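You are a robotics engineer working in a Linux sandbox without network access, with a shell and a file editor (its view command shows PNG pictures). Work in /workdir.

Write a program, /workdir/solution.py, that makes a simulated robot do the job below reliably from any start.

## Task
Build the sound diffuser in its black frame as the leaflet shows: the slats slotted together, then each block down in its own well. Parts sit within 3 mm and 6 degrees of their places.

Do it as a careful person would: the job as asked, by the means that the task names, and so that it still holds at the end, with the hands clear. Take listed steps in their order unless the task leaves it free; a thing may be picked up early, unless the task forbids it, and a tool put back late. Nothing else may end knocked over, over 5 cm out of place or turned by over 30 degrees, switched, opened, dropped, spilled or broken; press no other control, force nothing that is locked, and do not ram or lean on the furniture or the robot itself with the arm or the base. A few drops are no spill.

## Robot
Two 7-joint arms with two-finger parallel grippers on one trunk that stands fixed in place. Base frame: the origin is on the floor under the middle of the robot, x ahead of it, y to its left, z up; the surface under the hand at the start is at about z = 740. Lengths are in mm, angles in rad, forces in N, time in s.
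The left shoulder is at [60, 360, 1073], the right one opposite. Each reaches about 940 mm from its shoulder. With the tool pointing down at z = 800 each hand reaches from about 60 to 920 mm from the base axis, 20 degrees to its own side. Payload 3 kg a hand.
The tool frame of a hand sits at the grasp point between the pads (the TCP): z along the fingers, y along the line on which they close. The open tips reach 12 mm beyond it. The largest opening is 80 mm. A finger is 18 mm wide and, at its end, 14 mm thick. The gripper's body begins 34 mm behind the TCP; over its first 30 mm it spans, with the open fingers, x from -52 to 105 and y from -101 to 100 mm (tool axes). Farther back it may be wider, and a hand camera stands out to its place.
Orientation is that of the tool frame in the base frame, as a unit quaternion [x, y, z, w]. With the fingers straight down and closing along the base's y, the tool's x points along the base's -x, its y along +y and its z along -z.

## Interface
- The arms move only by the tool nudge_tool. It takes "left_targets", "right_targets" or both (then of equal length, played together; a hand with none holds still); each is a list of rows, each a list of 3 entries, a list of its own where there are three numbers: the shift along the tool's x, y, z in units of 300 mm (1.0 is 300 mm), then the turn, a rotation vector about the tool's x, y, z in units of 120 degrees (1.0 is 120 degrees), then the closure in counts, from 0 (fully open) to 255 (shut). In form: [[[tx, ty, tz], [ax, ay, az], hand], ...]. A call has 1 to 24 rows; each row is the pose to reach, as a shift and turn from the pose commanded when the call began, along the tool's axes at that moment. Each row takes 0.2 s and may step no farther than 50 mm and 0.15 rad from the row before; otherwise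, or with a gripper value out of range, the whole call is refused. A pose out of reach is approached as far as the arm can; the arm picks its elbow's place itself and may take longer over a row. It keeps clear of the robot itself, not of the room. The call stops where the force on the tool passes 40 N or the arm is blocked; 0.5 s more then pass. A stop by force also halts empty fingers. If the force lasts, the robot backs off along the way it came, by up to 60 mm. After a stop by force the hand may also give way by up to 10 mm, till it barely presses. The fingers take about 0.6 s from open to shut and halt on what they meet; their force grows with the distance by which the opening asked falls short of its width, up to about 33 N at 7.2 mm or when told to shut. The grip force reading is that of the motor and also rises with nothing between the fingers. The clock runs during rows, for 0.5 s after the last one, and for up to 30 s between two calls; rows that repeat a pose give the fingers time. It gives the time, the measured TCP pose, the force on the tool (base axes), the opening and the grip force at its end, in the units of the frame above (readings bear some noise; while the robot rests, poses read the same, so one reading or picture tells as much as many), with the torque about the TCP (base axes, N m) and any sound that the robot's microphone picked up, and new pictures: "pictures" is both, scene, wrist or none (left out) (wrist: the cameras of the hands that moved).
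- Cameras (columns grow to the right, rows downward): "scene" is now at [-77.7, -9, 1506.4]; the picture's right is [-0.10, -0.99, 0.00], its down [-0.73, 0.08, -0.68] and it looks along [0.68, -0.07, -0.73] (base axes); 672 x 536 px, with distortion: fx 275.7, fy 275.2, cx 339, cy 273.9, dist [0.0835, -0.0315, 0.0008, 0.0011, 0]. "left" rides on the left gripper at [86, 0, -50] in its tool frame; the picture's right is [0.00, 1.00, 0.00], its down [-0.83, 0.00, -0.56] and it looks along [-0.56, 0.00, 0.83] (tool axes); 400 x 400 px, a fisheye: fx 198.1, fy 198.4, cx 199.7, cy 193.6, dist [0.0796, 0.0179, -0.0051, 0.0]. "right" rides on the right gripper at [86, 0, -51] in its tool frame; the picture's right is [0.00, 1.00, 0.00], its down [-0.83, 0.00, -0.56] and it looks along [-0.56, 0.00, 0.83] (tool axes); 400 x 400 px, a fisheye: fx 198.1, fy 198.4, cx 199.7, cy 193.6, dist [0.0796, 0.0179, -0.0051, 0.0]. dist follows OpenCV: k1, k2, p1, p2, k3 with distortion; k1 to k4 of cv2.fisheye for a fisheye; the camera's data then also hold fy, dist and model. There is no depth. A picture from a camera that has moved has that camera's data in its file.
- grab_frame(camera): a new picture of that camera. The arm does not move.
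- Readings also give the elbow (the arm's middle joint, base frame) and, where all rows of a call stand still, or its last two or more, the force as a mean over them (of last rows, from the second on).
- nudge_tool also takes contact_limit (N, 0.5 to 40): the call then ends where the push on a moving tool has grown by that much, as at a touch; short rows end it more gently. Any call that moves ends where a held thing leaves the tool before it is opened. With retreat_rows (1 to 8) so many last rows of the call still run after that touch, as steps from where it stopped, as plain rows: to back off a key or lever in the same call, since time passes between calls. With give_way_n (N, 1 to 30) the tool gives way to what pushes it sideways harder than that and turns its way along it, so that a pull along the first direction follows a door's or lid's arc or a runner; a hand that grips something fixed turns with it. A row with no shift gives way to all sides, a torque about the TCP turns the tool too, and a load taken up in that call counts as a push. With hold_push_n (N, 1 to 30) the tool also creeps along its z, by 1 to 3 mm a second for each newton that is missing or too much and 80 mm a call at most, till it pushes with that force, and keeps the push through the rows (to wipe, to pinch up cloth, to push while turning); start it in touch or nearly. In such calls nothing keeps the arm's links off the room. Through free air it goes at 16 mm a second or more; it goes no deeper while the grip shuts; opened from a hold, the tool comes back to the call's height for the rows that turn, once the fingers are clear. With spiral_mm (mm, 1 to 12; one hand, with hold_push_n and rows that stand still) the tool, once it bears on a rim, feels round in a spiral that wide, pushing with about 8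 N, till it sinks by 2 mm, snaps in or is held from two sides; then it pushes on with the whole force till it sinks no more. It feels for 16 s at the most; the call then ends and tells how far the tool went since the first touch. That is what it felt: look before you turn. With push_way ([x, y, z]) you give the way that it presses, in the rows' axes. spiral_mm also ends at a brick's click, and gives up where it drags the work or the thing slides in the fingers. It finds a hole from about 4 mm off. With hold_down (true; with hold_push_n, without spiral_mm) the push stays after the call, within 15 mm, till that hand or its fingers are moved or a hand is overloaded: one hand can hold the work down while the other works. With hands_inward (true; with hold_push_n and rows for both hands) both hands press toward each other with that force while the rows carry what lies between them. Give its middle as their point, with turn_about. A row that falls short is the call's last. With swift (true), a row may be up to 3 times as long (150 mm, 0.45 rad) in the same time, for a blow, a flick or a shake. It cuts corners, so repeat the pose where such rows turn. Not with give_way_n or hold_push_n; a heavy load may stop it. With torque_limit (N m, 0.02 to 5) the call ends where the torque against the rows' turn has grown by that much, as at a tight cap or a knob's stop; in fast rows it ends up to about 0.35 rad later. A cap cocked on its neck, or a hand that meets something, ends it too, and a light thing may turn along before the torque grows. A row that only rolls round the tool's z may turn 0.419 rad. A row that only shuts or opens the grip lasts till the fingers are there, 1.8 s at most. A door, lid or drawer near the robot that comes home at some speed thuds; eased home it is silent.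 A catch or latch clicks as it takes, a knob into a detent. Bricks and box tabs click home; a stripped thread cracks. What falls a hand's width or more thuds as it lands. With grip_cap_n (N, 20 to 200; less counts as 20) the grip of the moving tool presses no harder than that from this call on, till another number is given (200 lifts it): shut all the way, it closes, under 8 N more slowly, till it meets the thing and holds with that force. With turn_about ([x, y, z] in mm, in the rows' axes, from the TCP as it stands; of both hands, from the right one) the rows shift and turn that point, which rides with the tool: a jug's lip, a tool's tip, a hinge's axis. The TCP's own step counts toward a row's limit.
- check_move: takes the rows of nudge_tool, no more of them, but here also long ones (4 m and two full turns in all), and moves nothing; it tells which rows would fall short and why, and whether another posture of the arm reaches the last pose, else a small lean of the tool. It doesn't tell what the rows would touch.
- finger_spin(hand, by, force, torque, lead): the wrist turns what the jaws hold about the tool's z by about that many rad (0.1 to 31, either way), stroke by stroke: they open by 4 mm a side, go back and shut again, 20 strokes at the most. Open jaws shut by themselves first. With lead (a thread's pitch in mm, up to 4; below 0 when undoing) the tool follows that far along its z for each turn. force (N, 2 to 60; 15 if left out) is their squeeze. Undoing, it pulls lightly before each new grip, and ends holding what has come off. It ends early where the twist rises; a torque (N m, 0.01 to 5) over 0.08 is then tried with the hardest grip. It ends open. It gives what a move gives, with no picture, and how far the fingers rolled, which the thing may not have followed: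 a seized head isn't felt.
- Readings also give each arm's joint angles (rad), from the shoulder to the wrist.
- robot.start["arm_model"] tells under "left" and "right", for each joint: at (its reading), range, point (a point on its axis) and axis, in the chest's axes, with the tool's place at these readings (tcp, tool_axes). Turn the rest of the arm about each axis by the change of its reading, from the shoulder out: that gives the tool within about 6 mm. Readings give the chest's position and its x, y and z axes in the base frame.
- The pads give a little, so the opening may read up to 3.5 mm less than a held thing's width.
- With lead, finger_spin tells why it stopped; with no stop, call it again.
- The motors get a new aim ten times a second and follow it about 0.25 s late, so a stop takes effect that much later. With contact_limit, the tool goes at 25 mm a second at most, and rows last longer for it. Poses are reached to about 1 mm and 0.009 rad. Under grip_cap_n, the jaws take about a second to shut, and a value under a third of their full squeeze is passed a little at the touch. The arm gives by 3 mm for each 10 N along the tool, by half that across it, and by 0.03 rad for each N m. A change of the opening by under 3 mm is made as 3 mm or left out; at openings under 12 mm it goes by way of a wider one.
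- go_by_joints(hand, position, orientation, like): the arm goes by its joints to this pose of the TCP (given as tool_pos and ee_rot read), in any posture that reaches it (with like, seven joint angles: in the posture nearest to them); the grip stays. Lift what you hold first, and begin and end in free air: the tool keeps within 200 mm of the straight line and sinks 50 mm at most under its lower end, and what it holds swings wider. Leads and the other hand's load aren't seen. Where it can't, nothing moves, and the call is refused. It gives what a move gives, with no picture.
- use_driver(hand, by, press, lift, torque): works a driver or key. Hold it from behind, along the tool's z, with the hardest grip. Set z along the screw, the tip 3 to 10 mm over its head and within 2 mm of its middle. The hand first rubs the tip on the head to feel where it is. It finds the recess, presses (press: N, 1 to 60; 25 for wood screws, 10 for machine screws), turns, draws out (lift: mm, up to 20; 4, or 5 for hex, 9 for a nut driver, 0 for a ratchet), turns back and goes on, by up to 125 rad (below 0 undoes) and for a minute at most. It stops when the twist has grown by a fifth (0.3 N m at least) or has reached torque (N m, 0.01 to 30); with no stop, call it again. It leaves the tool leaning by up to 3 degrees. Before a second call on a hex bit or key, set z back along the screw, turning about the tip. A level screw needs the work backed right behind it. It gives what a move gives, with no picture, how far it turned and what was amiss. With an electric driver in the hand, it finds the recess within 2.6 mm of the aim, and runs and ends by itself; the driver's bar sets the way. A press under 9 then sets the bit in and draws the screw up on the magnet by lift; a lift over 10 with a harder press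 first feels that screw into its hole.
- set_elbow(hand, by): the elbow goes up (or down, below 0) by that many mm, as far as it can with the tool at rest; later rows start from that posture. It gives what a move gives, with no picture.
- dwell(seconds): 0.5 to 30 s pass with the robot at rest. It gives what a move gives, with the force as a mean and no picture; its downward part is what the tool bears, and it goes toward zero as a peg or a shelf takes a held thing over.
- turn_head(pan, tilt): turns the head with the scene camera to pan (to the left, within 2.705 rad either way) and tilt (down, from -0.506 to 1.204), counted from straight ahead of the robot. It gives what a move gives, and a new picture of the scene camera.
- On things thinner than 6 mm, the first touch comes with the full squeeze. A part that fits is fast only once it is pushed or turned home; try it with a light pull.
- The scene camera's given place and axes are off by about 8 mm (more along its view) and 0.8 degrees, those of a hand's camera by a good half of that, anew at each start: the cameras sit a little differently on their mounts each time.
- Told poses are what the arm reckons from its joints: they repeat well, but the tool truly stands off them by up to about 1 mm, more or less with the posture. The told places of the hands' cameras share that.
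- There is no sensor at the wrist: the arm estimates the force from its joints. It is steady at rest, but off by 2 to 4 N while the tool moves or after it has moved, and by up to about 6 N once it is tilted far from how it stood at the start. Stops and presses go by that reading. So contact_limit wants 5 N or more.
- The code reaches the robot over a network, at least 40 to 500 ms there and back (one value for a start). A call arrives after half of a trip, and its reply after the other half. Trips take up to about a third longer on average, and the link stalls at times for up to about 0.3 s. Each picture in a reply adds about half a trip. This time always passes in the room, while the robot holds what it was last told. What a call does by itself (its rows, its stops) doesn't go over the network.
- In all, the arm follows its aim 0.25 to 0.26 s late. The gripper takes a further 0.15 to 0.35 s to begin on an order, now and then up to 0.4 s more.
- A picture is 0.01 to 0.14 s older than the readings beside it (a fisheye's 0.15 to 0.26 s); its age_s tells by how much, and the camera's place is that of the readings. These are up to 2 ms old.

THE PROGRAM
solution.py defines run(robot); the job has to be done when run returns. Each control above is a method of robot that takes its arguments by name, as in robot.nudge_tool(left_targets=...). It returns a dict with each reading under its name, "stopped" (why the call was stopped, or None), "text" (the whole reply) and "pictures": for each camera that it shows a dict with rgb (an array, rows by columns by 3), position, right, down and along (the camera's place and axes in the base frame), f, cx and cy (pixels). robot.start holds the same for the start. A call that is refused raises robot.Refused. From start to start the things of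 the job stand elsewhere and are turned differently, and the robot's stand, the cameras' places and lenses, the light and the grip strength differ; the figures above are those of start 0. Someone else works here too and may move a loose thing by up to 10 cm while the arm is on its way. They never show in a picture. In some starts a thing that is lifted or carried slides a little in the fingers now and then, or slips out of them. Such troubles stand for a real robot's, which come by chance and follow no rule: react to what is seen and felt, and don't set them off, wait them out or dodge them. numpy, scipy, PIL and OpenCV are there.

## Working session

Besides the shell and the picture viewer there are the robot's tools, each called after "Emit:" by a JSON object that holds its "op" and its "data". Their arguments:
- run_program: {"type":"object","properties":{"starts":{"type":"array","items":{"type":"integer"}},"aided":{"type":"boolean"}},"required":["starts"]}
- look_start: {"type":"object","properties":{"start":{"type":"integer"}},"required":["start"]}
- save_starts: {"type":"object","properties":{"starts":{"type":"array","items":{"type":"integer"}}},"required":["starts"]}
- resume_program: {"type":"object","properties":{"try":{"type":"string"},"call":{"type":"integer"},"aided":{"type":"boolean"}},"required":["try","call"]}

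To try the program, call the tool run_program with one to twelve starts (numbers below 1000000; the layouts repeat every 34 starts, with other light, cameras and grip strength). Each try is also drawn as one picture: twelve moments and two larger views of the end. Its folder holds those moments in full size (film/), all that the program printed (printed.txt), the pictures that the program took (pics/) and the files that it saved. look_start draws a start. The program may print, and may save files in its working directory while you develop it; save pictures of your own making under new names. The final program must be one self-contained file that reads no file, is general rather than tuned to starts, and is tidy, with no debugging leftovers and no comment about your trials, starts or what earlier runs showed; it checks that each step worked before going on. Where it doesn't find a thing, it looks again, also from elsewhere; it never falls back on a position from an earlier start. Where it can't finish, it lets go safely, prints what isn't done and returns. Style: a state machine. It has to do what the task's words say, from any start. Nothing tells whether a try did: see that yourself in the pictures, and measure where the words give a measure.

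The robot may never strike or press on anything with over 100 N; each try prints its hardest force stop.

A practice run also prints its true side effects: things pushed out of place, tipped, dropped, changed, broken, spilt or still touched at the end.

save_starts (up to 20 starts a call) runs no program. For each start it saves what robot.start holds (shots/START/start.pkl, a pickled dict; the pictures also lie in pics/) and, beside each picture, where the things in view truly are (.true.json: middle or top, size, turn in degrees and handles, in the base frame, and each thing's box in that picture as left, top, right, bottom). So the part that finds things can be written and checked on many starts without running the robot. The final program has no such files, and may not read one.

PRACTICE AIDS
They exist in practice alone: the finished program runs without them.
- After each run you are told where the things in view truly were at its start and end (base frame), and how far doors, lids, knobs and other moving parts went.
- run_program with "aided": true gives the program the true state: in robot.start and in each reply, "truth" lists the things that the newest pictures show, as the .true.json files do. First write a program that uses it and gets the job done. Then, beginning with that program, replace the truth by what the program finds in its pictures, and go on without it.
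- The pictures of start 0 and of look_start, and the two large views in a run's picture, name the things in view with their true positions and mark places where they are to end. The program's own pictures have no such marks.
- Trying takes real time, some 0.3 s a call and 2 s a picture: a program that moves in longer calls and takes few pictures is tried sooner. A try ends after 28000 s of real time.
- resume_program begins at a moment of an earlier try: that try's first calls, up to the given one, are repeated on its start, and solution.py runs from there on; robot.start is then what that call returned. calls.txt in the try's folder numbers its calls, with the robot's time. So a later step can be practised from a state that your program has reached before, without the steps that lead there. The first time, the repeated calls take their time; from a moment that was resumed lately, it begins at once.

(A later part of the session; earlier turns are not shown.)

```bash
cd /workdir && cat src/d_bench.py src/e_plan.py
```

```text
# ---------------------------------------------------------------------------------------------
# What is known of the table
# ---------------------------------------------------------------------------------------------

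class Bench:
    """The frame with its seats, the leaflet behind it, and the parts that are still loose."""
    FRAME_SEEN, PART_SEEN = 0.45, 0.4           # the least marks at which a fit counts
    NUDGED = (4, 4, 1, 0.003, 0.003, 0.05)      # how far a loose part may be from where it is thought

    def __init__(self):
        self.frame = self.leaflet = None
        self.seats, self.loose = make_seats(), []
        self.views, self.guesses = [], []       # of the last survey

    @property
    def seated(self):
        return [seat.part for seat in self.seats if seat.part]

    @property
    def bodies(self):
        return [body for body in (self.frame, self.leaflet) if body] + self.seated + self.loose

    @property
    def open_seats(self):
        return [seat for seat in self.seats if not seat.part]

    @property
    def missing(self):
        return Counter(seat.kind for seat in self.open_seats) - Counter(part.kind for part in self.loose)

    def ceiling(self, held=None):
        """The height above which nothing is in the way."""
        tops = [part.corners[:, 2].max() for part in self.seated + self.loose if part is not held]
        return max([TABLE + TRAY + SHAPES["brown block"].size[2]] + tops) + 20

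    def set_frame(self, pose):
        self.frame = self.frame or Body("frame", pose)
        self.frame.pose = pose
        for seat in self.seats:
            if seat.part:
                seat.part.pose = pose @ seat.pose

    def track_frame(self, views, play=3.0, reaches=(5, 3, 2)):
        """Fit the frame with all that sits in it, then with the slats alone. Gives the support."""
        def spreads(mm):
            return [mm, mm, mm / 4, 0.002, 0.002, mm / 300]

        before = level(self.frame.pose, TABLE)
        self.set_frame(before)
        found = support(adjust(views, [self.frame] + self.seated, self.bodies, spreads(play), reaches))
        if found > self.FRAME_SEEN:
            slats = [part for part in self.seated if part.is_slat]
            adjust(views, [self.frame] + slats, self.bodies, spreads(1.0), (2, 2))
        self.set_frame(self.frame.pose if found > self.FRAME_SEEN else before)
        return found

    def find_frame(self, views):
        """Seek the frame anywhere in the views. Its yellow tab tells the way round."""
        best, best_pose = self.FRAME_SEEN, self.frame and self.frame.pose
        plan = Plan(views, views[0].tool[:2, 3], 400, TABLE + RIM)
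        for _, x, y, yaw in plan.rectangles("black", *SHAPES["frame"].size[1::-1], count=4):
            ways = [shift(x, y, TABLE) @ turn(z=yaw + side * np.pi / 2) for side in (-1, 1)]
            tab = [(across, along, RIM) for across in (-78, -74, -70) for along in (-15, 0, 15)]
            self.set_frame(max(ways, key=lambda way: 0.02 * way[0, 0] + np.mean(
                [sample(view.shares["yellow"], view.project(carry(way, tab))) for view in views])))
            found = self.track_frame(views, play=20.0, reaches=(8, 5, 3, 2))
            if found > best:
                best, best_pose = found, self.frame.pose
        if best_pose is not None:
            self.set_frame(level(best_pose, TABLE))
        return best > self.FRAME_SEEN

    def locate_frame(self, views):
        """Find the frame where it was, or else anywhere."""
        views = nearest(views, self.frame)
        return self.track_frame(views) > self.FRAME_SEEN or self.find_frame(views)

    def calibrate(self, views):
        """Find how the views' camera sits on its mount, from what it shows of the frame."""
        camera, pose = views[0].camera, level(self.frame.pose, TABLE)

        def place(x):
            camera.mount = step(x[:6])
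            self.set_frame(pose @ step([*x[6:8], 0, 0, 0, x[8]]))

        spreads = [5, 5, 5, 0.01, 0.01, 0.01, 15, 15, 0.03]
        return support(fit(views, [self.frame], self.bodies, place, spreads, (12, 8, 5, 3, 2, 2))) > 0.55

    def find_leaflet(self, views):
        """The leaflet leans back behind the frame. Its foot is where the table turns white."""
        x, y = np.meshgrid(np.arange(110.0, 420, 3), np.arange(-330.0, 331, 6), indexing="ij")
        points = carry(self.frame.pose, np.stack([x, y, np.zeros_like(x)], -1))
        white = np.mean([sample(view.shares["white"], view.project(points)) for view in views], 0) > 0.4
        rows = np.flatnonzero(white.sum(1) > 25)
        if len(rows):
            middle = y[0, white[rows[0]:rows[0] + 6].any(0)]
            foot = shift(x[rows[0], 0], (middle.min() + middle.max()) / 2)
            self.leaflet = Body("leaflet", self.frame.pose @ foot @ turn(y=28 * DEGREE))

    # -- parts --

    def examine(self, views, part, spreads, reaches=(5, 3, 2)):
        """Fit a part to the views that show it best. Gives a mark of how well they bear it out."""
        views = nearest(views, part)
        matches = adjust(views, [part], self.bodies, spreads, reaches)
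        edges = min(support(matches), crosswise_support(matches) if part.is_slat else 1)
        return edges * min(coverage(views, part, self.bodies)[0] / 0.6, 1)

    def has_gone(self, views, part):
        """Do the views plainly show something else where the part was?"""
        coloured, seen = coverage(views, part, self.bodies)
        return seen > 0.3 and coloured < 0.25

    def seat_error(self, seat, part):
        """How far the part's farthest corner is from its place."""
        corners = carry(self.frame.pose @ seat.pose, part.shape.corners)
        return min(np.linalg.norm(carry(pose, part.shape.corners) - corners, axis=1).max()
                   for pose in part.equal_poses())

    def find_grip(self, views, part, grip):
        """How the held part lies in the fingers: it may have slid down or swung between them."""
        tool, best = views[0].tool, (0.35, grip)
        for slide, swing in ((0, 0), (6, 0), (0, 0.15), (0, -0.15), (6, 0.3), (6, -0.3)):
            part.pose = shift(z=-slide) @ tool @ turn(y=swing) @ inverse(grip)
            spreads = [3, 1, 3, 0.005, 0.04, 0.005]
            found = support(adjust(views, [part], self.bodies, spreads, (10, 6, 3, 2, 2), tool))
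            if found > best[0]:
                best = found + 0.03, inverse(part.pose) @ tool
            if found > 0.65:
                break
        part.pose = tool @ inverse(best[1])
        return best[1]

    def sits(self, seat, part):
        """A well leaves no room for more than a fit's own error: a part that has caught stands far higher."""
        return part.kind == seat.kind and self.seat_error(seat, part) < 6

    def confirm(self, views, seat):
        """Do the views show the seat's part in its place? If not, the seat counts as open again."""
        part, mark = seat.part, self.examine(views, seat.part, [1, 1, 2, 0.01, 0.01, 0.01])
        if mark > 0.3 and self.sits(seat, part):
            self.occupy(seat, part)
        else:
            seat.part = None
        return seat.part is not None

    def occupy(self, seat, part):
        seat.part, part.pose = part, self.frame.pose @ seat.pose
        self.loose = [other for other in self.loose if other is not part]

    def _guesses(self, kind, anyhow):
        """Where parts of this kind may be: upright on the table, or anyhow and on anything."""
        middle, guesses = self.frame.pose[:2, 3], []
        places = [(middle + (-20, side * 300), 400, (0, TRAY)) for side in (-1, 1)]
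        if anyhow:
            places += [(middle + (0, side * 300), 250, floors) for side in (-1, 1) for floors in ((10,), (RIM,))]
            places += [(middle, 220, floors) for floors in ((FLOOR,), (RIM,), (46,), (63,), (83,), (103,))]
        for (centre, radius, floors), rest in itertools.product(places, [UPRIGHT] + [lying(kind)] * anyhow):
            length, width, height = extent(kind, rest)
            plan = Plan(self.views, centre, radius, TABLE + np.mean(floors) + height)
            found = plan.rectangles(SHAPES[kind].colour, length, width, self.missing[kind] + 3)
            flips = (0, np.pi) if kind.endswith("slat") and rest is not UPRIGHT else (0,)   # the slots' side
            guesses += [Body(kind, shift(x, y, TABLE + floor + height / 2) @ turn(z=yaw) @ rest @ turn(x=flip))
                        for _, x, y, yaw in found for floor in floors for flip in flips]
        if anyhow:
            guesses += [Body(kind, self.frame.pose @ seat.pose) for seat in self.open_seats if seat.kind == kind]
        return guesses

    def _settle(self, part, may_lean):
        """Fit a guess as level, and as leaning if that is plainly better. Gives its mark."""
        views, guess = self.views, part.pose
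        self.examine(views, part, [5, 5, 0.1, 0.001, 0.001, 0.1], (5, 3))
        mark = self.examine(views, part, [2, 2, 1, 0.002, 0.002, 0.02], (2, 2))
        if may_lean and mark < 0.75:
            as_level, part.pose = part.pose, guess
            leaning = self.examine(views, part, [6, 6, 6, 0.15, 0.15, 0.1], (7, 5, 3, 2, 2)) - 0.05
            part.pose, mark = (part.pose, leaning) if leaning > mark else (as_level, mark)
        return mark

    def _is_new(self, part):
        """Is such a part missing, is there room for it, and is it more than a known one at another depth?"""
        view = nearest(self.views, part)[0]
        known = [view.project(other.pose[:3, 3]) for other in self.seated + self.loose if other.kind == part.kind]
        return (self.missing[part.kind] > 0
                and gaps(part.solids, np.concatenate([other.solids for other in self.bodies])).min() > -3
                and all(np.linalg.norm(pixel - view.project(part.pose[:3, 3])) > 7 for pixel in known))

    def _accept(self, guesses, least, may_lean):
        """Take over the guesses whose mark is high enough, the best first. Gives the others."""
        marks = {part: self._settle(part, may_lean) for part in guesses if self.missing[part.kind]}
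        ranked = sorted(marks, key=marks.get, reverse=True)
        for part in ranked:
            if marks[part] > least and self._is_new(part):
                self.loose.append(part)
        for seat, part in itertools.product(self.open_seats, self.loose):
            if self.sits(seat, part):
                self.occupy(seat, part)
        return [part for part in ranked if marks[part] > 0.3 and self._is_new(part)]

    def find_parts(self, anyhow):
        """Keep the parts that are still there, and seek the others, tall ones first as they hide others.

        Only parts that plainly stand upright are taken over. The rest remain guesses.
        """
        self.loose = [part for part in self.loose if self.examine(self.views, part, self.NUDGED) > 0.55]
        kinds = sorted(self.missing, key=lambda kind: (-SHAPES[kind].size[2], -SHAPES[kind].size[0]))
        guesses = {kind: self._guesses(kind, anyhow) for kind in kinds}
        for least, kind in itertools.product([1] if anyhow else [0.75, 0.68, 0.62], kinds):
            guesses[kind] = self._accept(guesses[kind], least, anyhow)
        self.guesses = [part for kind in kinds for part in guesses[kind]]

    def judge_guess(self):
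        """Decide on the first guess and its rivals at the same spot, now that there are close views."""
        rivals = [part for part in self.guesses if part.kind == self.guesses[0].kind
                  and np.linalg.norm((part.pose - self.guesses[0].pose)[:2, 3]) < 25]
        self._accept(rivals, 0.58, may_lean=True)
        self.guesses = [part for part in self.guesses if part not in rivals and self._is_new(part)]

    def free_spots(self, part, rest):
        """Poses on the bare table, in front of the frame, with room for the part and a hand."""
        length, _, height = extent(part.kind, rest)
        plan = Plan(self.views, self.frame.pose[:2, 3] - (200, 0), 620, TABLE)
        bare = cv2.blur(plan.share("wood"), (int(90 / plan.CELL), int((length + 60) / plan.CELL)))
        others = np.concatenate([body.solids for body in self.bodies if body is not part])
        spots = []
        for row, column in itertools.product(range(0, len(bare), 25), repeat=2):
            x, y = plan.middle + (np.array([row, column]) - plan.half) * plan.CELL
            if bare[row, column] > 0.85 and 370 < x < self.frame.pose[0, 3] + 100:
                pose = shift(x, y, TABLE + height / 2) @ rest
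                room = gaps(solids(pose, part.shape.hull), others).min()
                if room > 40:
                    spots.append((min(room, 130) - 0.1 * distance(pose, part.pose)
                                  - 0.1 * distance(pose, self.frame.pose), pose))
        return [pose for _, pose in sorted(spots, key=lambda spot: -spot[0])]


# ---------------------------------------------------------------------------------------------
# Planning
# ---------------------------------------------------------------------------------------------

@dataclass(eq=False)
class Move:
    """A part's way from start to goal in one hand. grip is the tool's pose in the part's axes."""
    cost: float
    arm: Arm
    part: Body
    grip: np.ndarray
    start: np.ndarray
    opening: float
    blockers: list
    goal: np.ndarray = None
    seat: Seat = None
    onward: "Move" = None           # the other hand takes the part over at the goal

    @property
    def width(self):
        return gripped_width(self.part, self.grip)


def gripped_width(part, grip):
    return float(np.round(np.abs(grip[:3, 1]) @ part.shape.size))


def grips(kind, rest):
    """The ways to hold an upright or lying part from above, each with its cost."""
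    length, width, height = extent(kind, rest)
    if kind.endswith("slat"):
        depths = (min(17, height - 0.5),)
        offsets = [x for x in (0, -PITCH, PITCH, -2 * PITCH, 2 * PITCH) if abs(x) < length / 2 - 20]
    else:
        depths, offsets = (22, 14), (0, -6, 6) if rest is UPRIGHT else (0, -length / 3, length / 3)
    leans = range(-45, 46, 5) if height > 10 else range(-15, 16, 5)
    for quarter, depth, offset, degrees in itertools.product(range(0, 4, 1 if length == width else 2),
                                                             depths, offsets, leans):
        lean = degrees * DEGREE
        tip = 12 * np.cos(lean) + 9 * abs(np.sin(lean))
        cost = abs(degrees) / 10 + 12 * abs(offset) / length + (depths[0] - depth) / 16
        yield cost, (inverse(rest) @ turn(z=quarter * np.pi / 2) @ shift(offset, 0, height / 2 - depth + tip)
                     @ turn(y=lean) @ DOWN)


def entry_height(part):
    """How high over its seat a part first meets the frame or the slats."""
    return RIM - FLOOR if part.kind == "long slat" else SLAT_HEIGHT


def way_in(part, grip):
    """The poses, in the seat's axes, by which a part gets between the walls that then guide it.

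    A slat has next to no play lengthwise. So the end under the camera dips into its notch first,
    a little short of the notch's back, and slides up to it; then the other end comes down.
    """
    hover = entry_height(part) + 4
    if not part.is_slat:
        return [shift(z=hover), shift(z=hover - 12)]
    length, side = part.shape.size[0], np.sign(grip[0, 0])
    corner = shift(side * length / 2, 0, -SLAT_HEIGHT / 2)
    inside = RIM - FLOOR - 4
    return [corner @ shift(side * outward, 0, height) @ turn(y=side * rise / length) @ inverse(corner)
            for outward, height, rise in ((-2, hover, 12), (-2, inside, 12), (1, inside, 12), (1, inside, 0),
                                          (0, inside - 3, 0))]


def hand(tool, opening):
    return solids(tool, hand_boxes(opening))


def is_from_above(tool):
    """Do the fingers point more down than sideways, and close about level?"""
    return tool[2, 2] < -0.5 and abs(tool[2, 1]) < 0.45


def lowest_points(rows):
    """The height of the lowest corner of each solid."""
    return rows[:, 0, 2] - (np.abs(rows[:, 1:4, 2]) * rows[:, 4]).sum(1)


def raised(tool, ceiling, part=None, grip=None):
    """The tool pose, lifted till the hand and the part in it are above the ceiling."""
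    lowest = lowest_points(hand(tool, 80)).min()
    if part:
        lowest = min(lowest, carry(tool @ inverse(grip), part.shape.corners)[:, 2].min())
    return shift(z=max(ceiling - lowest, 0)) @ tool


class Planner:
    """Chooses part, arm and grip so that the arm reaches both ends and the hand touches nothing."""
    MARGINS = np.repeat([2.5, 2.0, 7.0], [2, 4, 7])     # for the hand's boxes
    DETOUR = 12.0                                       # the cost of moving a part one more time
    RELEASE = 10.0                                      # the fingers open by that much to let go

    def __init__(self, bench, arms, is_feasible):
        self.bench, self.arms, self.is_feasible = bench, arms, is_feasible
        self.ceiling = None

    def _in_the_way(self, part, pose, grip, opening):
        """The loose parts that hinder a hand with the part at this pose; None if a fixed thing does."""
        boxes = hand(pose @ grip, opening)
        lowest = lowest_points(boxes)
        if (lowest[:6].min() < carry(pose, part.shape.corners)[:, 2].min() - 1.5 or lowest[6:].min() < TABLE + 16
                or gaps(boxes[6:], solids(pose, part.shape.hull)).min() < 4):
            return None
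        way_up = np.concatenate([solids(shift(z=height) @ pose, part.shape.hull) for height in (8, 30, 60)])
        blockers = []
        for body in self.bench.bodies:
            if body is not part and distance(body.pose, pose) < 450:
                other, loose = body.solids, body in self.bench.loose
                if (gaps(boxes, other).min(1) < self.MARGINS).any() or (loose and gaps(way_up, other).min() < -2):
                    if not loose:
                        return None
                    blockers.append(body)
        return blockers

    def _strain(self, arm, part, pose, grip):
        """The cost of reaching the part at this pose, and the place above it."""
        spare = arm.spare_reach(pose @ grip)
        if spare > 10:
            spare = min(spare, arm.spare_reach(raised(pose @ grip, self.ceiling, part, grip)))
        return max(40 - spare, 0) / 12 if spare > 10 else np.inf

    def _landings(self, part, goal, rest):
        """Cost, arm, grip and blockers of the ways to put the part at the goal, the cheapest first."""
        ways = [(cost + self._strain(arm, part, goal, grip), arm, grip)
                for cost, grip in grips(part.kind, rest) for arm in self.arms]
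        for cost, arm, grip in sorted(ways, key=lambda way: way[0]):
            if cost < np.inf:
                blockers = self._in_the_way(part, goal, grip, gripped_width(part, grip) + self.RELEASE)
                if blockers is not None:
                    yield cost, arm, grip, blockers

    def _lifts(self, arm, part, grip):
        """The ways to take the part up with this grip, as moves without a goal."""
        for start in part.equal_poses():
            tool = start @ grip
            if not is_from_above(tool):
                continue
            cost = self._strain(arm, part, start, grip) + distance(tool, arm.home) / 1000
            for extra, room in ((0, 20), (1, 11)) if cost < np.inf else ():
                opening = gripped_width(part, grip) + room
                blockers = self._in_the_way(part, start, grip, opening)
                if blockers is not None:
                    yield Move(cost + extra, arm, part, grip, start, opening, blockers)
                    if not blockers:
                        break

    def _completed(self, lift, cost, blockers, **ending):
        blockers = list(dict.fromkeys(lift.blockers + blockers))
        cost += lift.cost + self.DETOUR * len(blockers)
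        cost += lift.arm.winding(lift.start @ lift.grip, ending["goal"] @ lift.grip) / 4
        return replace(lift, cost=cost, blockers=blockers, **ending)

    def _moves(self, parts, goal, rest=UPRIGHT, seat=None, count=6):
        """The cheapest moves by which one hand brings one of the parts to the goal."""
        found = []
        for cost, arm, grip, blockers in self._landings(parts[0], goal, rest):
            if len(found) == count and cost > found[-1].cost:
                break
            found += [self._completed(lift, cost, blockers, goal=goal, seat=seat)
                      for part in parts for lift in self._lifts(arm, part, grip)]
            found = sorted(found, key=lambda move: move.cost)[:count]
        return found

    def _handovers(self, part, goal, seat=None, count=6):
        """The cheapest ways to take a flat slat by its edges and pass it, aslant, to the other hand."""
        landings, found = list(itertools.islice(self._landings(part, goal, UPRIGHT), 60)), []
        for (cost, grip), giver in itertools.product(grips(part.kind, lying(part.kind)), self.arms):
            aslant = shift(520, 0, self.ceiling + 110) @ turn(x=giver.side * np.pi / 4)
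            meeting = min(Body(part.kind, aslant).equal_poses(), key=lambda pose: (pose @ grip)[2, 2])
            for lift in self._lifts(giver, part, grip) if giver.spare_reach(meeting @ grip) > 10 else ():
                for (more, taker, other_grip, blockers), start in itertools.product(
                        landings, Body(part.kind, meeting).equal_poses()):
                    tool = start @ other_grip
                    if (taker is not giver and taker.spare_reach(tool) > 10
                            and gaps(hand(tool, 30), hand(meeting @ grip, 50)).min() > 15):
                        onward = Move(more, taker, part, other_grip, start, 30, [], goal, seat)
                        found.append(self._completed(lift, cost + more, blockers, goal=meeting, onward=onward))
                        break
        return sorted(found, key=lambda move: move.cost)[:count]

    def _first_step(self, moves, depth):
        """What to do first for the cheapest feasible move: the move itself, or clearing its way."""
        cleared = []
        for move in moves:
            if not move.blockers:
                if self.is_feasible(move):
                    return move
            elif depth and move.blockers[0] not in cleared:
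                cleared.append(move.blockers[0])
                first = self._put_aside(move.blockers[0], depth - 1)
                if first:
                    return first
        return None

    def _ways(self, part, goal, seat=None):
        if part.is_slat and not part.is_upright:
            return self._handovers(part, goal, seat)
        return self._moves([part], goal, seat=seat)

    def _put_aside(self, part, depth, toward=None):
        """A move to a free spot, upright if it can be, from where the part can go on toward a pose."""
        for rest in [UPRIGHT] * (part.is_upright or not part.is_slat) + [lying(part.kind)] * (not part.is_upright):
            for spot in self.bench.free_spots(part, rest)[:36:3]:
                if toward is not None and (rest is UPRIGHT or part.is_slat):
                    before, part.pose = part.pose, spot
                    further = self._ways(part, toward)
                    part.pose = before
                    if not further or further[0].cost > self.DETOUR:
                        continue
                first = self._first_step(self._moves([part], spot, rest, count=3), depth)
                if first:
                    return first
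        return None

    def resting_place(self, move):
        """Where the hand can put down what it holds: on a free spot, or else where it came from."""
        for rest in (UPRIGHT, lying(move.part.kind)):
            for spot in self.bench.free_spots(move.part, rest):
                for pose in Body(move.part.kind, spot).equal_poses():
                    tool = pose @ move.grip
                    if (is_from_above(tool) and move.arm.spare_reach(tool) > 10
                            and self._in_the_way(move.part, pose, move.grip, move.width + self.RELEASE) == []):
                        return pose
        return move.start

    def next_move(self):
        """The next move in the leaflet's present step, or None."""
        self.ceiling = self.bench.ceiling()
        seats = [seat for seat in self.bench.open_seats if seat.kind == self.bench.open_seats[0].kind]
        parts = [part for part in self.bench.loose if part.kind == seats[0].kind]
        standing = [part for part in parts if part.is_upright]
        fallen = [part for part in parts if not part.is_upright]
        for seat in seats:
            goal = self.bench.frame.pose @ seat.pose
            first = standing and self._first_step(self._moves(standing, goal, seat=seat), depth=2)
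            for part in fallen + standing:
                if part.is_slat and part in fallen:
                    first = first or self._first_step(self._handovers(part, goal, seat), depth=2)
                first = first or self._put_aside(part, depth=2, toward=goal)
            if first:
                return first
        return None
```

```bash
cd /workdir && cat src/f_job.py tmp/dev.py
```

```text
# ---------------------------------------------------------------------------------------------
# The job
# ---------------------------------------------------------------------------------------------

class State(Enum):
    FIND_FRAME = auto()     # look for the frame
    CALIBRATE = auto()      # calibrate both hand cameras on it
    SURVEY = auto()         # look for the loose parts
    LOOK_CLOSER = auto()    # make sure of a part that has fallen or shows badly
    PLAN = auto()           # choose the next move
    APPROACH = auto()       # go over the part and see that it is still there
    GRASP = auto()
    CARRY = auto()          # bring it over its goal and see how it lies in the fingers
    HAND_OVER = auto()      # pass a slat that lay flat to the other hand
    ALIGN = auto()          # measure part and frame again, just over the seat
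    INSERT = auto()
    SET_DOWN = auto()       # put the part on the table
    RELEASE = auto()
    CHECK = auto()          # see that the part is where it was meant to go
    INSPECT = auto()        # look the finished diffuser over
    RECOVER = auto()        # get clear after something has gone wrong
    FINISH = auto()
    DONE = auto()


class Job:
    """The state machine. Each state is the method of its name, which returns the next state."""
    MOST_TROUBLES, MOST_MOVES = 30, 80
    # Where the cameras look for parts, from the frame's middle toward each arm's side: x, y, yaw.
    ROUNDS = (((-200, 260, 0), (-20, 340, 0), (90, 250, 0)),
              ((-30, 40, 0), (-230, 90, -60), (-40, 210, -90), (90, 110, -30), (30, 420, 50), (-200, 470, 50)))
    # Where a part that has caught on an edge is tried next, in its own axes.
    FEELING = ((0, 0), (0, 0), (0.9, 0.6), (-0.9, -0.6), (-0.9, 0.6), (0.9, -0.6), (0, 1.3), (0, -1.3))

    def __init__(self, robot):
        self.robot = robot
        self.arms = [Arm(robot, "left"), Arm(robot, "right")]
        self.bench = Bench()
        self.planner = Planner(self.bench, self.arms, self.is_feasible)
        self.move = self.held = self.trouble_spot = None
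        self.calibrated = self.putting_back = False
        self.troubles = self.moves = self.tries = self.round = 0

    def run(self):
        state = State.FIND_FRAME
        while state is not State.DONE:
            try:
                state = getattr(self, state.name.lower())()
            except Dropped as error:
                self.bench.loose = [part for part in self.bench.loose if part is not self.held]
                self.held = None
                state = self.trouble(error)
            except (Blocked, self.robot.Refused) as error:
                state = self.trouble(error)

    def trouble(self, what, weight=1):
        print(f"Trouble: {what}.")
        self.troubles += weight
        self.trouble_spot = self.move and self.move.arm.pose[:2, 3]
        return State.RECOVER if self.troubles <= self.MOST_TROUBLES + 3 else State.FINISH

    # -- getting about --

    def above(self, arm, tool):
        """The tool pose, lifted till the hand and its load clear everything."""
        load = (self.held, self.move.grip) if self.held and arm is self.move.arm else ()
        return raised(tool, self.bench.ceiling(self.held), *load)

    def rise(self, arm, picture=False):
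        top = self.above(arm, arm.aim)
        if distance(top, arm.aim) > 1 or picture:
            arm.follow(arm.between(arm.aim, top, row=25) + [top] * 3 * picture, picture=picture)

    def park(self, arm):
        if distance(arm.aim, arm.home) > 30:
            self.rise(arm)
            arm.go_home()

    def other(self, arm):
        return self.arms[arm is self.arms[0]]

    def travel(self, arm, tool, picture=False):
        """Move to a tool pose, or to the place above it, keeping above everything."""
        self.park(self.other(arm))
        self.rise(arm)
        poses = [self.above(arm, pose) for pose in arm.between(arm.aim, self.above(arm, tool), row=40)]
        arm.follow(poses + poses[-1:] * 3 * picture, picture=picture)

    def look(self, arm, x, y, height, yaw=0.0):
        """A view from over this point, or from as near as the arm gets. Yaw is toward the arm's side."""
        tool = shift(x, y, TABLE + height) @ turn(z=arm.side * yaw * DEGREE) @ DOWN
        for _ in range(40):
            if arm.spare_reach(tool) < 25:
                tool[:2, 3] += 10 * unit((arm.shoulder + (450, 0, 0) - tool[:3, 3])[:2])
        self.rise(arm)
        arm.opening = 80
        self.travel(arm, tool, picture=True)
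        return arm.view()

    def look_closely(self, x, y):
        """Two low views of a spot, at right angles."""
        arm = self.nearer_arm(y)
        return [self.look(arm, x + 10, y, 170), self.look(arm, x, y - 10 * arm.side, 170, -90)]

    def look_near_frame(self, arm, x, y, height, yaw=0.0):
        """As look, but from the frame's middle, and with y toward the arm's own side."""
        middle = self.bench.frame.pose[:2, 3]
        return self.look(arm, middle[0] + x, middle[1] + arm.side * y, height, yaw)

    def nearer_arm(self, y):
        return self.arms[0 if y > 0 else 1]

    # -- finding things --

    def find_frame(self):
        for arm in self.arms:
            self.park(arm)
        for (x, y), arm in itertools.product(((640, 0), (540, 120), (680, 260), (480, 350)), self.arms):
            if self.bench.find_frame([self.look(arm, x, arm.side * y, 280)]):
                return State.SURVEY if self.calibrated else State.CALIBRATE
        print("The frame is nowhere to be seen.")
        return State.FINISH

    def calibrate(self):
        for arm in self.arms:
            views = [self.look_near_frame(arm, *place) for place in
                     ((0, 90, 230, 0), (20, 10, 150, 0), (0, -30, 150, -90), (-20, 50, 160, 50))]
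            if not self.bench.calibrate(views):
                return self.trouble(f"the {arm.name} camera does not show the frame as expected", weight=8)
        self.bench.find_leaflet(views[:2])
        self.calibrated = True
        return State.SURVEY

    def survey(self):
        bench = self.bench
        if self.round == 0:
            bench.views = [] if self.trouble_spot is None else self.look_closely(*self.trouble_spot)
        for arm in sorted(self.arms, key=lambda arm: -distance(arm.aim, arm.home)):
            bench.views += [self.look_near_frame(arm, x, y, 250, yaw) for x, y, yaw in self.ROUNDS[self.round]]
        bench.locate_frame(bench.views)
        bench.find_parts(anyhow=self.troubles + self.round > 0)
        self.round, self.tries = self.round + 1, 0
        return State.LOOK_CLOSER

    def look_closer(self):
        bench = self.bench
        if bench.guesses and self.tries < bench.missing.total() + 3:
            bench.views += self.look_closely(*bench.guesses[0].pose[:2, 3])
            missing = bench.missing.total()
            bench.judge_guess()
            self.tries += bench.missing.total() == missing
            return State.LOOK_CLOSER
        return State.SURVEY if bench.missing and self.round < len(self.ROUNDS) else State.PLAN

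    # -- moving a part --

    def is_feasible(self, move):
        """Ask the robot whether the arm gets through a move, with the other arm out of its way."""
        self.park(self.other(move.arm))
        take, put = move.start @ move.grip, move.goal @ move.grip
        over_take, over_put = (raised(tool, self.bench.ceiling(), move.part, move.grip) for tool in (take, put))
        return (move.arm.can_pass([over_take, take, over_take, over_put, put])
                and (move.onward is None or self.is_feasible(move.onward)))

    def plan(self):
        if not self.bench.open_seats:
            return State.INSPECT
        if self.troubles >= self.MOST_TROUBLES or self.moves >= self.MOST_MOVES:
            return State.FINISH
        self.move, self.tries, self.putting_back = self.planner.next_move(), 0, False
        if self.move is None:
            return self.trouble(f"no way is seen to place a {self.bench.open_seats[0].kind}", weight=8)
        self.moves += 1
        self.move.part.pose = self.move.start
        return State.APPROACH

    def approach(self):
        move, bench = self.move, self.bench
        move.arm.opening = move.opening
        self.travel(move.arm, move.start @ move.grip, picture=True)
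        views = [move.arm.view()]
        if bench.examine(views, move.part, bench.NUDGED) < bench.PART_SEEN:
            bench.loose.remove(move.part)
            return self.trouble(f"the {move.part.kind} is not where it was")
        if any(bench.has_gone(views, part) for part in bench.loose if distance(part.pose, move.start) < 220):
            return self.trouble("something has been moved")
        move.start = move.part.pose
        return State.GRASP

    def close_on(self, move):
        """Shut the fingers. Tells whether they hold something as wide as the part."""
        try:
            move.arm.set_opening(0)
        except Blocked:                     # the first touch on a thin part can pass the force limit
            move.arm.set_opening(0)
        return -3.5 < move.arm.width - move.width < 1.5

    def grasp(self):
        move, arm = self.move, self.move.arm
        tool = move.start @ move.grip
        before = shift(*30 * (np.array([0, 0, 1]) - tool[2, 1] * tool[:3, 1])) @ tool
        arm.move(self.above(arm, before))
        if move.part.is_slat and not move.part.is_upright:
            # A flat slat is so low that the finger tips feel for what it lies on.
            stopped = arm.move(before, shift(z=-8) @ tool, touch=6) and arm.pose[2, 3] > tool[2, 3] + 6
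            arm.move(shift(z=arm.pose[2, 3] + 0.7 - arm.aim[2, 3]) @ arm.aim)
        else:
            stopped = arm.move(before, tool, touch=8)
        if stopped:
            return self.trouble(f"the hand has met something on its way to the {move.part.kind}")
        if not self.close_on(move):
            return self.trouble(f"the fingers have missed the {move.part.kind}")
        self.held = move.part
        return State.CARRY

    def measure(self):
        """Fit the held part, and the frame if it is to go there, to the hand's present picture."""
        move, bench = self.move, self.bench
        views = [move.arm.view()]
        move.grip = bench.find_grip(views, self.held, move.grip)
        if move.seat:
            if not bench.locate_frame(views):
                raise Blocked("the frame is not where it was")
            move.goal = bench.frame.pose @ move.seat.pose

    def carry(self):
        move = self.move
        self.travel(move.arm, move.goal @ move.grip, picture=True)
        self.measure()
        return State.HAND_OVER if move.onward else State.ALIGN if move.seat else State.SET_DOWN

    def hand_over(self):
        giving, taking = self.move, self.move.onward
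        giver, taker, tool = giving.arm, taking.arm, taking.start @ taking.grip
        giver.move(giving.goal @ giving.grip)
        taker.opening = taking.opening
        taker.move(tool @ shift(z=-110), tool @ shift(z=-40))
        if taker.move(tool, touch=8) or not self.close_on(taking):
            taker.set_opening(taking.opening)
            taker.move(tool @ shift(z=-110))
            return self.trouble(f"the {taker.name} hand has missed the {self.held.kind}")
        self.move = taking
        giver.set_opening(giving.opening)
        giver.move(giver.aim @ shift(z=-70))
        return State.CARRY

    def align(self):
        move, arm = self.move, self.move.arm
        hover = shift(z=entry_height(self.held) + 6) @ move.goal @ move.grip
        if arm.aim[2, 3] > hover[2, 3] + 1:
            arm.move(shift(z=arm.aim[2, 3] - hover[2, 3]) @ hover)
            if arm.move(hover, touch=8):
                return self.trouble(f"something is in the way of the {self.held.kind}")
        arm.move(hover, picture=True)
        self.measure()
        return State.INSERT

    def insert(self):
        move, arm = self.move, self.move.arm
        goal = move.goal @ shift(*self.FEELING[self.tries])

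        def height():
            return (arm.pose @ inverse(move.grip))[2, 3] - goal[2, 3]

        way = [goal @ pose @ move.grip for pose in way_in(self.held, move.grip)]
        arm.move(way[0])
        stopped = arm.move(*way[1:], row=2.0, touch=14 if self.held.is_slat else 8)
        if not stopped or height() < entry_height(self.held) - 5:
            arm.move(shift(z=-3) @ goal @ move.grip, row=3.0, touch=22)
            if height() < 2:
                return State.RELEASE
        self.tries += 1
        if self.tries == len(self.FEELING):
            return self.trouble(f"the {self.held.kind} does not go in")
        arm.move(shift(z=max(entry_height(self.held) + 5 - height(), 0)) @ arm.aim, row=10)
        return State.ALIGN

    def set_down(self):
        move, arm = self.move, self.move.arm
        tool = move.goal @ move.grip
        self.travel(arm, tool)
        if not arm.move(shift(z=10) @ tool, touch=8):
            arm.move(shift(z=-3) @ tool, row=2.0, touch=6)
        if arm.pose[2, 3] > tool[2, 3] + 6 and not self.putting_back:
            return self.trouble(f"there is no room for the {self.held.kind}")
        return State.RELEASE

    def release(self):
        move, arm = self.move, self.move.arm
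        move.part.pose, self.held = move.goal, None
        if move.seat:
            self.bench.occupy(move.seat, move.part)
        arm.set_opening(move.width + Planner.RELEASE)
        self.rise(arm, picture=True)
        return State.RECOVER if self.putting_back else State.CHECK

    def check(self):
        move, bench = self.move, self.bench
        views = [move.arm.view()]
        if not move.seat:
            if bench.examine(views, move.part, bench.NUDGED) < bench.PART_SEEN:
                return self.trouble(f"the {move.part.kind} is not where it was set down")
            return State.PLAN
        bench.track_frame(views)
        if not bench.confirm(views, move.seat):
            return self.trouble(f"the {move.part.kind} does not sit right")
        print(f"Placed: {move.seat.name}.")
        return State.PLAN

    # -- ending --

    def recover(self):
        if self.held:
            self.move = replace(self.move, goal=self.planner.resting_place(self.move), seat=None, onward=None)
            self.putting_back = True
            return State.CARRY
        for arm in self.arms:
            if arm.opening == 0:
                arm.set_opening(min(max(arm.width + Planner.RELEASE, self.move.opening), 80))
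            self.rise(arm)
        self.round = 0
        if self.troubles >= self.MOST_TROUBLES:
            return State.FINISH
        return State.SURVEY if self.calibrated else State.FIND_FRAME

    def inspect(self):
        bench = self.bench
        arm = self.nearer_arm(bench.frame.pose[1, 3])
        views = [self.look_near_frame(arm, 0, y, 220, yaw) for y, yaw in ((0, 0), (-10, -90), (-120, -90))]
        bench.locate_frame(views)
        in_sight = [seat for seat in bench.seats
                    if not seat.part.is_slat and coverage(views, seat.part, bench.bodies)[1] > 0.15]
        if all([bench.confirm(views, seat) for seat in in_sight]):
            return State.FINISH
        return self.trouble("not every part sits right", weight=4)

    def finish(self):
        self.held = None
        for arm in self.arms:
            try:
                if arm.opening == 0:
                    arm.set_opening(min(arm.width + Planner.RELEASE, 80))
                self.park(arm)
            except (Dropped, Blocked, self.robot.Refused) as error:
                print(f"The {arm.name} hand is not parked: {error}.")
        undone = [seat.name for seat in self.bench.open_seats]
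        print("Not done: " + "; ".join(undone) + "." if undone else "The diffuser is built.")
        return State.DONE


def run(robot):
    Job(robot).run()


# ======================= development add-on (not part of the final file) =======================
import pickle as _pk, time as _tm
np.set_printoptions(suppress=True, precision=2, linewidth=200)
_LOG = []
def _p(*a): _LOG.append(' '.join(str(x) for x in a))
def _sh(T): return f"{T[:3,3].round(1)}{Rotation.from_matrix(T[:3,:3]).as_euler('xyz',degrees=True).round(1)}"
def _wrap(cls, name, after):
    f = getattr(cls, name)
    def g(s, *a, **k):
        pre = [x.pose.copy() for x in a if isinstance(x, Body)]
        r = f(s, *a, **k); after(s, a, k, r, pre); return r
    setattr(cls, name, g)
class _Rec:
    def __init__(s, r): s._r = r; s.start = r.start; s.Refused = r.Refused; s.calls = []; s.t = 0; s.n = 0
    def __getattr__(s, n):
        def g(**k):
            s.n += 1
            try: o = getattr(s._r, n)(**k)
            except s._r.Refused as e:
                s.calls.append((n, k, str(e))); _p('REFUSED', n, e); raise
            c = dict(o); c.pop('truth', None)
            if c.get('pictures'): c['pictures'] = {h: {kk: vv for kk, vv in p.items() if kk != 'rgb'} for h, p in c['pictures'].items()}
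            s.calls.append((n, k, c)); s.t = o.get('time_s', s.t)
            if n == 'check_move' and 'fall short' in o['text']: _p('   check', o['text'][:300])
            if n == 'go_by_joints': _p('   joints', k['hand'], o[k['hand'] + '_elbow'])
            return o
        return g
_SNAP = []
def _snap(what, b, views, part=None, extra=None):
    bodies = b.bodies
    _SNAP.append(dict(what=what, call=_ROB[0].n, views=[(v.tag, v.tool, v.opening_, v.camera.mount.copy()) for v in views],
        frame=b.frame and b.frame.pose.copy(), leaflet=b.leaflet and b.leaflet.pose.copy(), seats=[s.part and s.part.pose.copy() for s in b.seats] if False else [None if s.part is None else s.part.pose.copy() for s in b.seats],
        loose=[(p.kind, p.pose.copy()) for p in b.loose], part=None if part is None else (part.kind, part.pose.copy(), bodies.index(part) if part in bodies else None), extra=extra))
_ROB = []
def _pre(cls, name, before):
    f = getattr(cls, name)
    def g(s, *a, **k):
        before(s, a, k); return f(s, *a, **k)
    setattr(cls, name, g)
def _hooks(rob):
    _ROB.append(rob)
    def vw(s, a, k, r, p): r.tag = (rob.n, s.name); r.opening_ = s.width
    _wrap(Arm, 'view', vw)
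    _pre(Bench, 'track_frame', lambda s, a, k: _snap('frame', s, a[0], None, (a[1:], k)))
    _pre(Bench, 'find_parts', lambda s, a, k: _snap('parts', s, s.views, None, a + tuple(k.values())))
    _pre(Bench, 'judge_guess', lambda s, a, k: (_snap('judge', s, s.views, None, [(g.kind, g.pose.copy()) for g in s.guesses]), _p('   guess', s.guesses[0].kind, _sh(s.guesses[0].pose), round(s.guesses[0].mark, 2), 'of', len(s.guesses)), setattr(s, 'g0', s.guesses[0]), setattr(s, 'l0', list(s.loose))))
    _wrap(Bench, 'judge_guess', lambda s, a, k, r, p: _p('   judged', round(s.g0.mark, 2), [f'{b.kind} {_sh(b.pose)} {b.mark:.2f}' for b in s.loose if b not in s.l0], 'missing', dict(s.missing)))
    _wrap(Bench, '_settle', lambda s, a, k, r, p: setattr(a[0], 'mark', r))
    _pre(Bench, 'find_grip', lambda s, a, k: _snap('grip', s, a[0], a[1], a[2]))
    _pre(Bench, 'examine', lambda s, a, k: len(a[0]) <= 3 and _snap('examine', s, a[0], a[1], a[2:]))
    _wrap(Bench, 'track_frame', lambda s, a, k, r, p: _p('   frame', round(r, 2), _sh(s.frame.pose)))
    _wrap(Bench, 'calibrate', lambda s, a, k, r, p: _p('   mount', r, _sh(a[0][0].camera.mount), _sh(s.frame.pose)))
    _wrap(Bench, 'find_leaflet', lambda s, a, k, r, p: _p('   leaflet', s.leaflet and _sh(s.leaflet.pose)))
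    _wrap(Bench, 'find_parts', lambda s, a, k, r, p: _p('   parts', *[f'\n      {b.kind} {_sh(b.pose)} {getattr(b,"mark",0):.2f}' for b in s.loose], '\n      missing', dict(s.missing)))
    def ex(s, a, k, r, p):
        a[1].mark = r
        if len(a[0]) <= 3: _p('   examine', a[1].kind, round(r, 2), 'moved', _sh(inverse(p[0]) @ a[1].pose))
    _wrap(Bench, 'examine', ex)
    _wrap(Bench, 'find_grip', lambda s, a, k, r, p: _p('   grip', round(support([Matches(a[0][0], a[1], s.bodies, 2)]), 2), 'part moved in tool', _sh(inverse(r) @ a[2])))
    def fo(s, a, k, r, p):
        if len(a) > 1 and a[1] or k.get('touch'):
            _p('   touch', a[1] if len(a) > 1 else k.get('touch'), 'STOP' if r else 'free', 'short of end', (s.pose[:3, 3] - a[0][-1][:3, 3]).round(1), 'F', s.reply[s.name + '_contact_force'], 'T', s.reply[s.name + '_torque'])
    _wrap(Arm, 'follow', fo)
    for st in State:
        n = st.name.lower()
        if hasattr(Job, n):
            def mk(n, f):
                def g(s):
                    t = _tm.process_time(); _p(f'#{len(rob.calls)} t{rob.t:.0f}', n.upper()); r = f(s); t = _tm.process_time() - t
                    if t > 3: _p(f'   cpu {t:.0f}')
                    m = s.move
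                    if n == 'plan' and m and r is State.APPROACH:
                        _p('==', m.arm.name, m.seat.name if m.seat else ('handover ' if m.onward else 'aside ') + m.part.kind, 'from', _sh(m.start), 'to', _sh(m.goal), 'grip', _sh(m.grip @ DOWN), 'cost', round(m.cost, 1), 'open', m.opening)
                    if n == 'insert': _p('   end at', _sh(inverse(m.goal) @ m.arm.pose @ inverse(m.grip)), 'tries', s.tries)
                    if n == 'grasp': _p('   width', m.arm.width)
                    return r
                return g
            setattr(Job, n, mk(n, getattr(Job, n)))
    _wrap(Job, 'trouble', lambda s, a, k, r, p: _p('!!! TROUBLE', a[0]))
def run(robot):
    rob = _Rec(robot); _hooks(rob); Job.MOST_TROUBLES = 9
    import builtins
    g = globals(); g['print'] = lambda *a: builtins.print(*a) if not str(a[0]).startswith('Placed') else None
    try: Job(rob).run()
    finally:
        open('log.txt', 'w').write('\n'.join(_LOG) + '\n')
        st = dict(robot.start); st.pop('pictures', None); st.pop('truth', None)
        _pk.dump(_SNAP, open('snaps.pkl', 'wb'))
        _pk.dump((st, rob.calls), open('calls.pkl', 'wb'))
```

```bash
cd /workdir && cat tmp/t4.py && cat tmp/brief.py && ls runs | tail -20 && time python3 tmp/t4.py 0 27
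```

```text
# offline planner test on all layouts
import sys; sys.path.insert(0,'/workdir/tmp')
from dbg import *
import S
class Rob:
    Refused=KeyError
    def check_move(s,**k): return {'text':'ok'}
def world(n):
    r=Rob(); r.start=pickle.load(open(f'shots/{n}/start.pkl','rb'))
    th=json.load(open(f'shots/{n}/pics/000_scene.true.json'))['things']
    for f in glob.glob(f'shots/{n}/pics/*.true.json'):
        for t in json.load(open(f))['things']:
            if not any(np.allclose(t['centre'],u['centre']) for u in th): th.append(t)
    b=S.Bench()
    for t in th: b.loose.append(S.Body(t['name'].replace(' wooden',''),S.shift(*t['centre'])@S.turn(z=np.radians(t['yaw']))))
    ls=[p for p in b.loose if p.is_slat]; cy=ls[0].pose[1,3]-295; cx=min(p.pose[0,3] for p in ls)+70
    b.set_frame(S.shift(cx,cy,740)); b.leaflet=S.Body('leaflet',S.shift(cx+226,cy,740)@S.turn(y=.49))
    b.loose=[p for p in b.loose if p.kind!='brown block']
    for d in (-80,0,80): b.loose.append(S.Body('brown block',S.shift(cx+179,cy+295+d,796.5)))
    k=0
    for kind,c in b.missing.items():
        for i in range(c):
            b.loose.append(S.Body(kind,S.shift(cx+170,cy-420-70*k,744+S.SHAPES[kind].size[2]/2))); k+=1
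    return r,b,cx,cy,k
class FakePlan(S.Plan):
    def __init__(s,views,middle,radius,height): s.middle=np.asarray(middle,float); s.half=int(radius/s.CELL)
    def share(s,c):
        t=np.arange(-s.half,s.half+1)*s.CELL; x,y=np.meshgrid(s.middle[0]+t,s.middle[1]+t,indexing='ij')
        return ((x>280)&((x<CX-115)|(abs(y-CY)>460))&(abs(y)<600)).astype(np.float32)
S.Plan=FakePlan
for n in map(int,sys.argv[1:]):
    r,b,CX,CY,k=world(n); arms=[S.Arm(r,'left'),S.Arm(r,'right')]; P=S.Planner(b,arms,lambda m:True); out=[]; t=time.time()
    while b.open_seats and len(out)<40:
        m=P.next_move()
        if not m: out.append('STUCK'); break
        g=m.grip; lean=np.degrees(np.arcsin(-g[2,0])); yaw=np.degrees(m.arm._split(m.goal@g)[3])
        off=np.hypot(*g[:2,3])
        out.append(f"{m.arm.name[0].upper()}{m.part.kind[0]}{'' if m.seat else '>'+str(m.goal[:2,3].round().astype(int))}"+(f"/{lean:.0f}" if abs(lean)>1 else '')+(f"o{off:.0f}" if off>1 else '')+(f"y{yaw:.0f}" if abs(yaw)>1 else ''))
        if m.seat: b.occupy(m.seat,m.part)
        else: m.part.pose=m.goal
    print(n,(int(CX),int(CY)),k,f'{time.time()-t:.0f}s',' '.join(out))
import sys,re
for d in sys.argv[1:]:
    out=[];cur=''
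    for l in open(d+'/log.txt'):
        l=l.rstrip()
        if l.startswith('=='):
            m=re.match(r'== (\w+) (.*?) from (\[.*?\])(\[.*?\]) to (\[.*?\])(\[.*?\]) grip (\[.*?\])(\[.*?\])',l)
            g=[float(x) for x in m[8][1:-1].split()]; p=[float(x) for x in m[7][1:-1].split()]
            out.append(cur); cur=f"{call} {m[1][0].upper()} {m[2].replace('column','c').replace('row','r').replace(' block','').replace(', ',' ')} l{g[1]:.0f} y{g[2]:.0f}"+(f" o{abs(p[0])+abs(p[1]):.0f}" if abs(p[0])+abs(p[1])>1 else '')+':'
        elif l.startswith('#'): call=l.split()[0]; st=l.split()[-1]; cur+=' SURVEY' if st=='SURVEY' else ' INSPECT' if st=='INSPECT' else ''
        elif l.startswith('   examine'): cur+=' e'+re.search(r' (\d\.\d+) moved',l)[1][1:]
        elif l.startswith('   grip'):
            v=[float(x) for x in re.findall(r'-?\d+\.\d*',l)]; cur+=f' g{v[0]:.2f}'.replace('0.','.')+(f'({v[1]:.0f},{v[3]:.0f},{v[5]:.0f}deg)' if max(abs(v[1]),abs(v[3]),abs(v[5]))>2.5 else '')
        elif l.startswith('   frame'): cur+=' f'+l.split()[1][1:]
        elif l.startswith('   end at'): cur+=' end'+re.sub(r' +',' ',re.search(r'\[.*?\]',l)[0])
        elif l.startswith('!!!'): cur+=' \n   '+call+' '+l[:150]
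        elif l.startswith('      missing'): cur+=' miss'+l[14:].replace(' block','').replace("'",'')
        elif l.startswith('   judged'): cur+=' J'+l.split()[1]+('+'+l.split("']")[0][-4:] if "']" in l else '-')
        elif l.startswith('   check'): cur+=' chk'
        elif l.startswith('REFUSED'): cur+=' '+l[:200]
    out.append(cur); print(d); print('\n'.join(out))
002_start1
004_start0
005_start0
006_start0
007_start0
008_start0
009_start0
010_start2
010_start27
010_start7
011_start10
011_start2
011_start3
011_start4
011_start5
011_start7
0 (610, -40) 1 9s Lb>[391  61] Lly-90 Lly-90 Ls Ls Lsy-180 Ls Rw Rwy90 Rw Ro>[ 431 -339]y90 Rw Ro Ro Roy90 Ro Rgy180 Rgy90 Rg Lb Lb Lb
27 (710, -140) 1 10s Lb>[451   1]/25 Ll/20o45y-90 Ll/15o45y-90 Ls/5 Ls/20 Ls/-20y-180 Ls/20o45 Rwy90 Rw Rw Ro>[ 531 -439] Rw Ro Ro Roy90 Ro Rg Rg/15y90 Rg/30 Rb Lb/30 Lb/40
real	0m19.106s
user	0m19.194s
sys	0m0.060s
```

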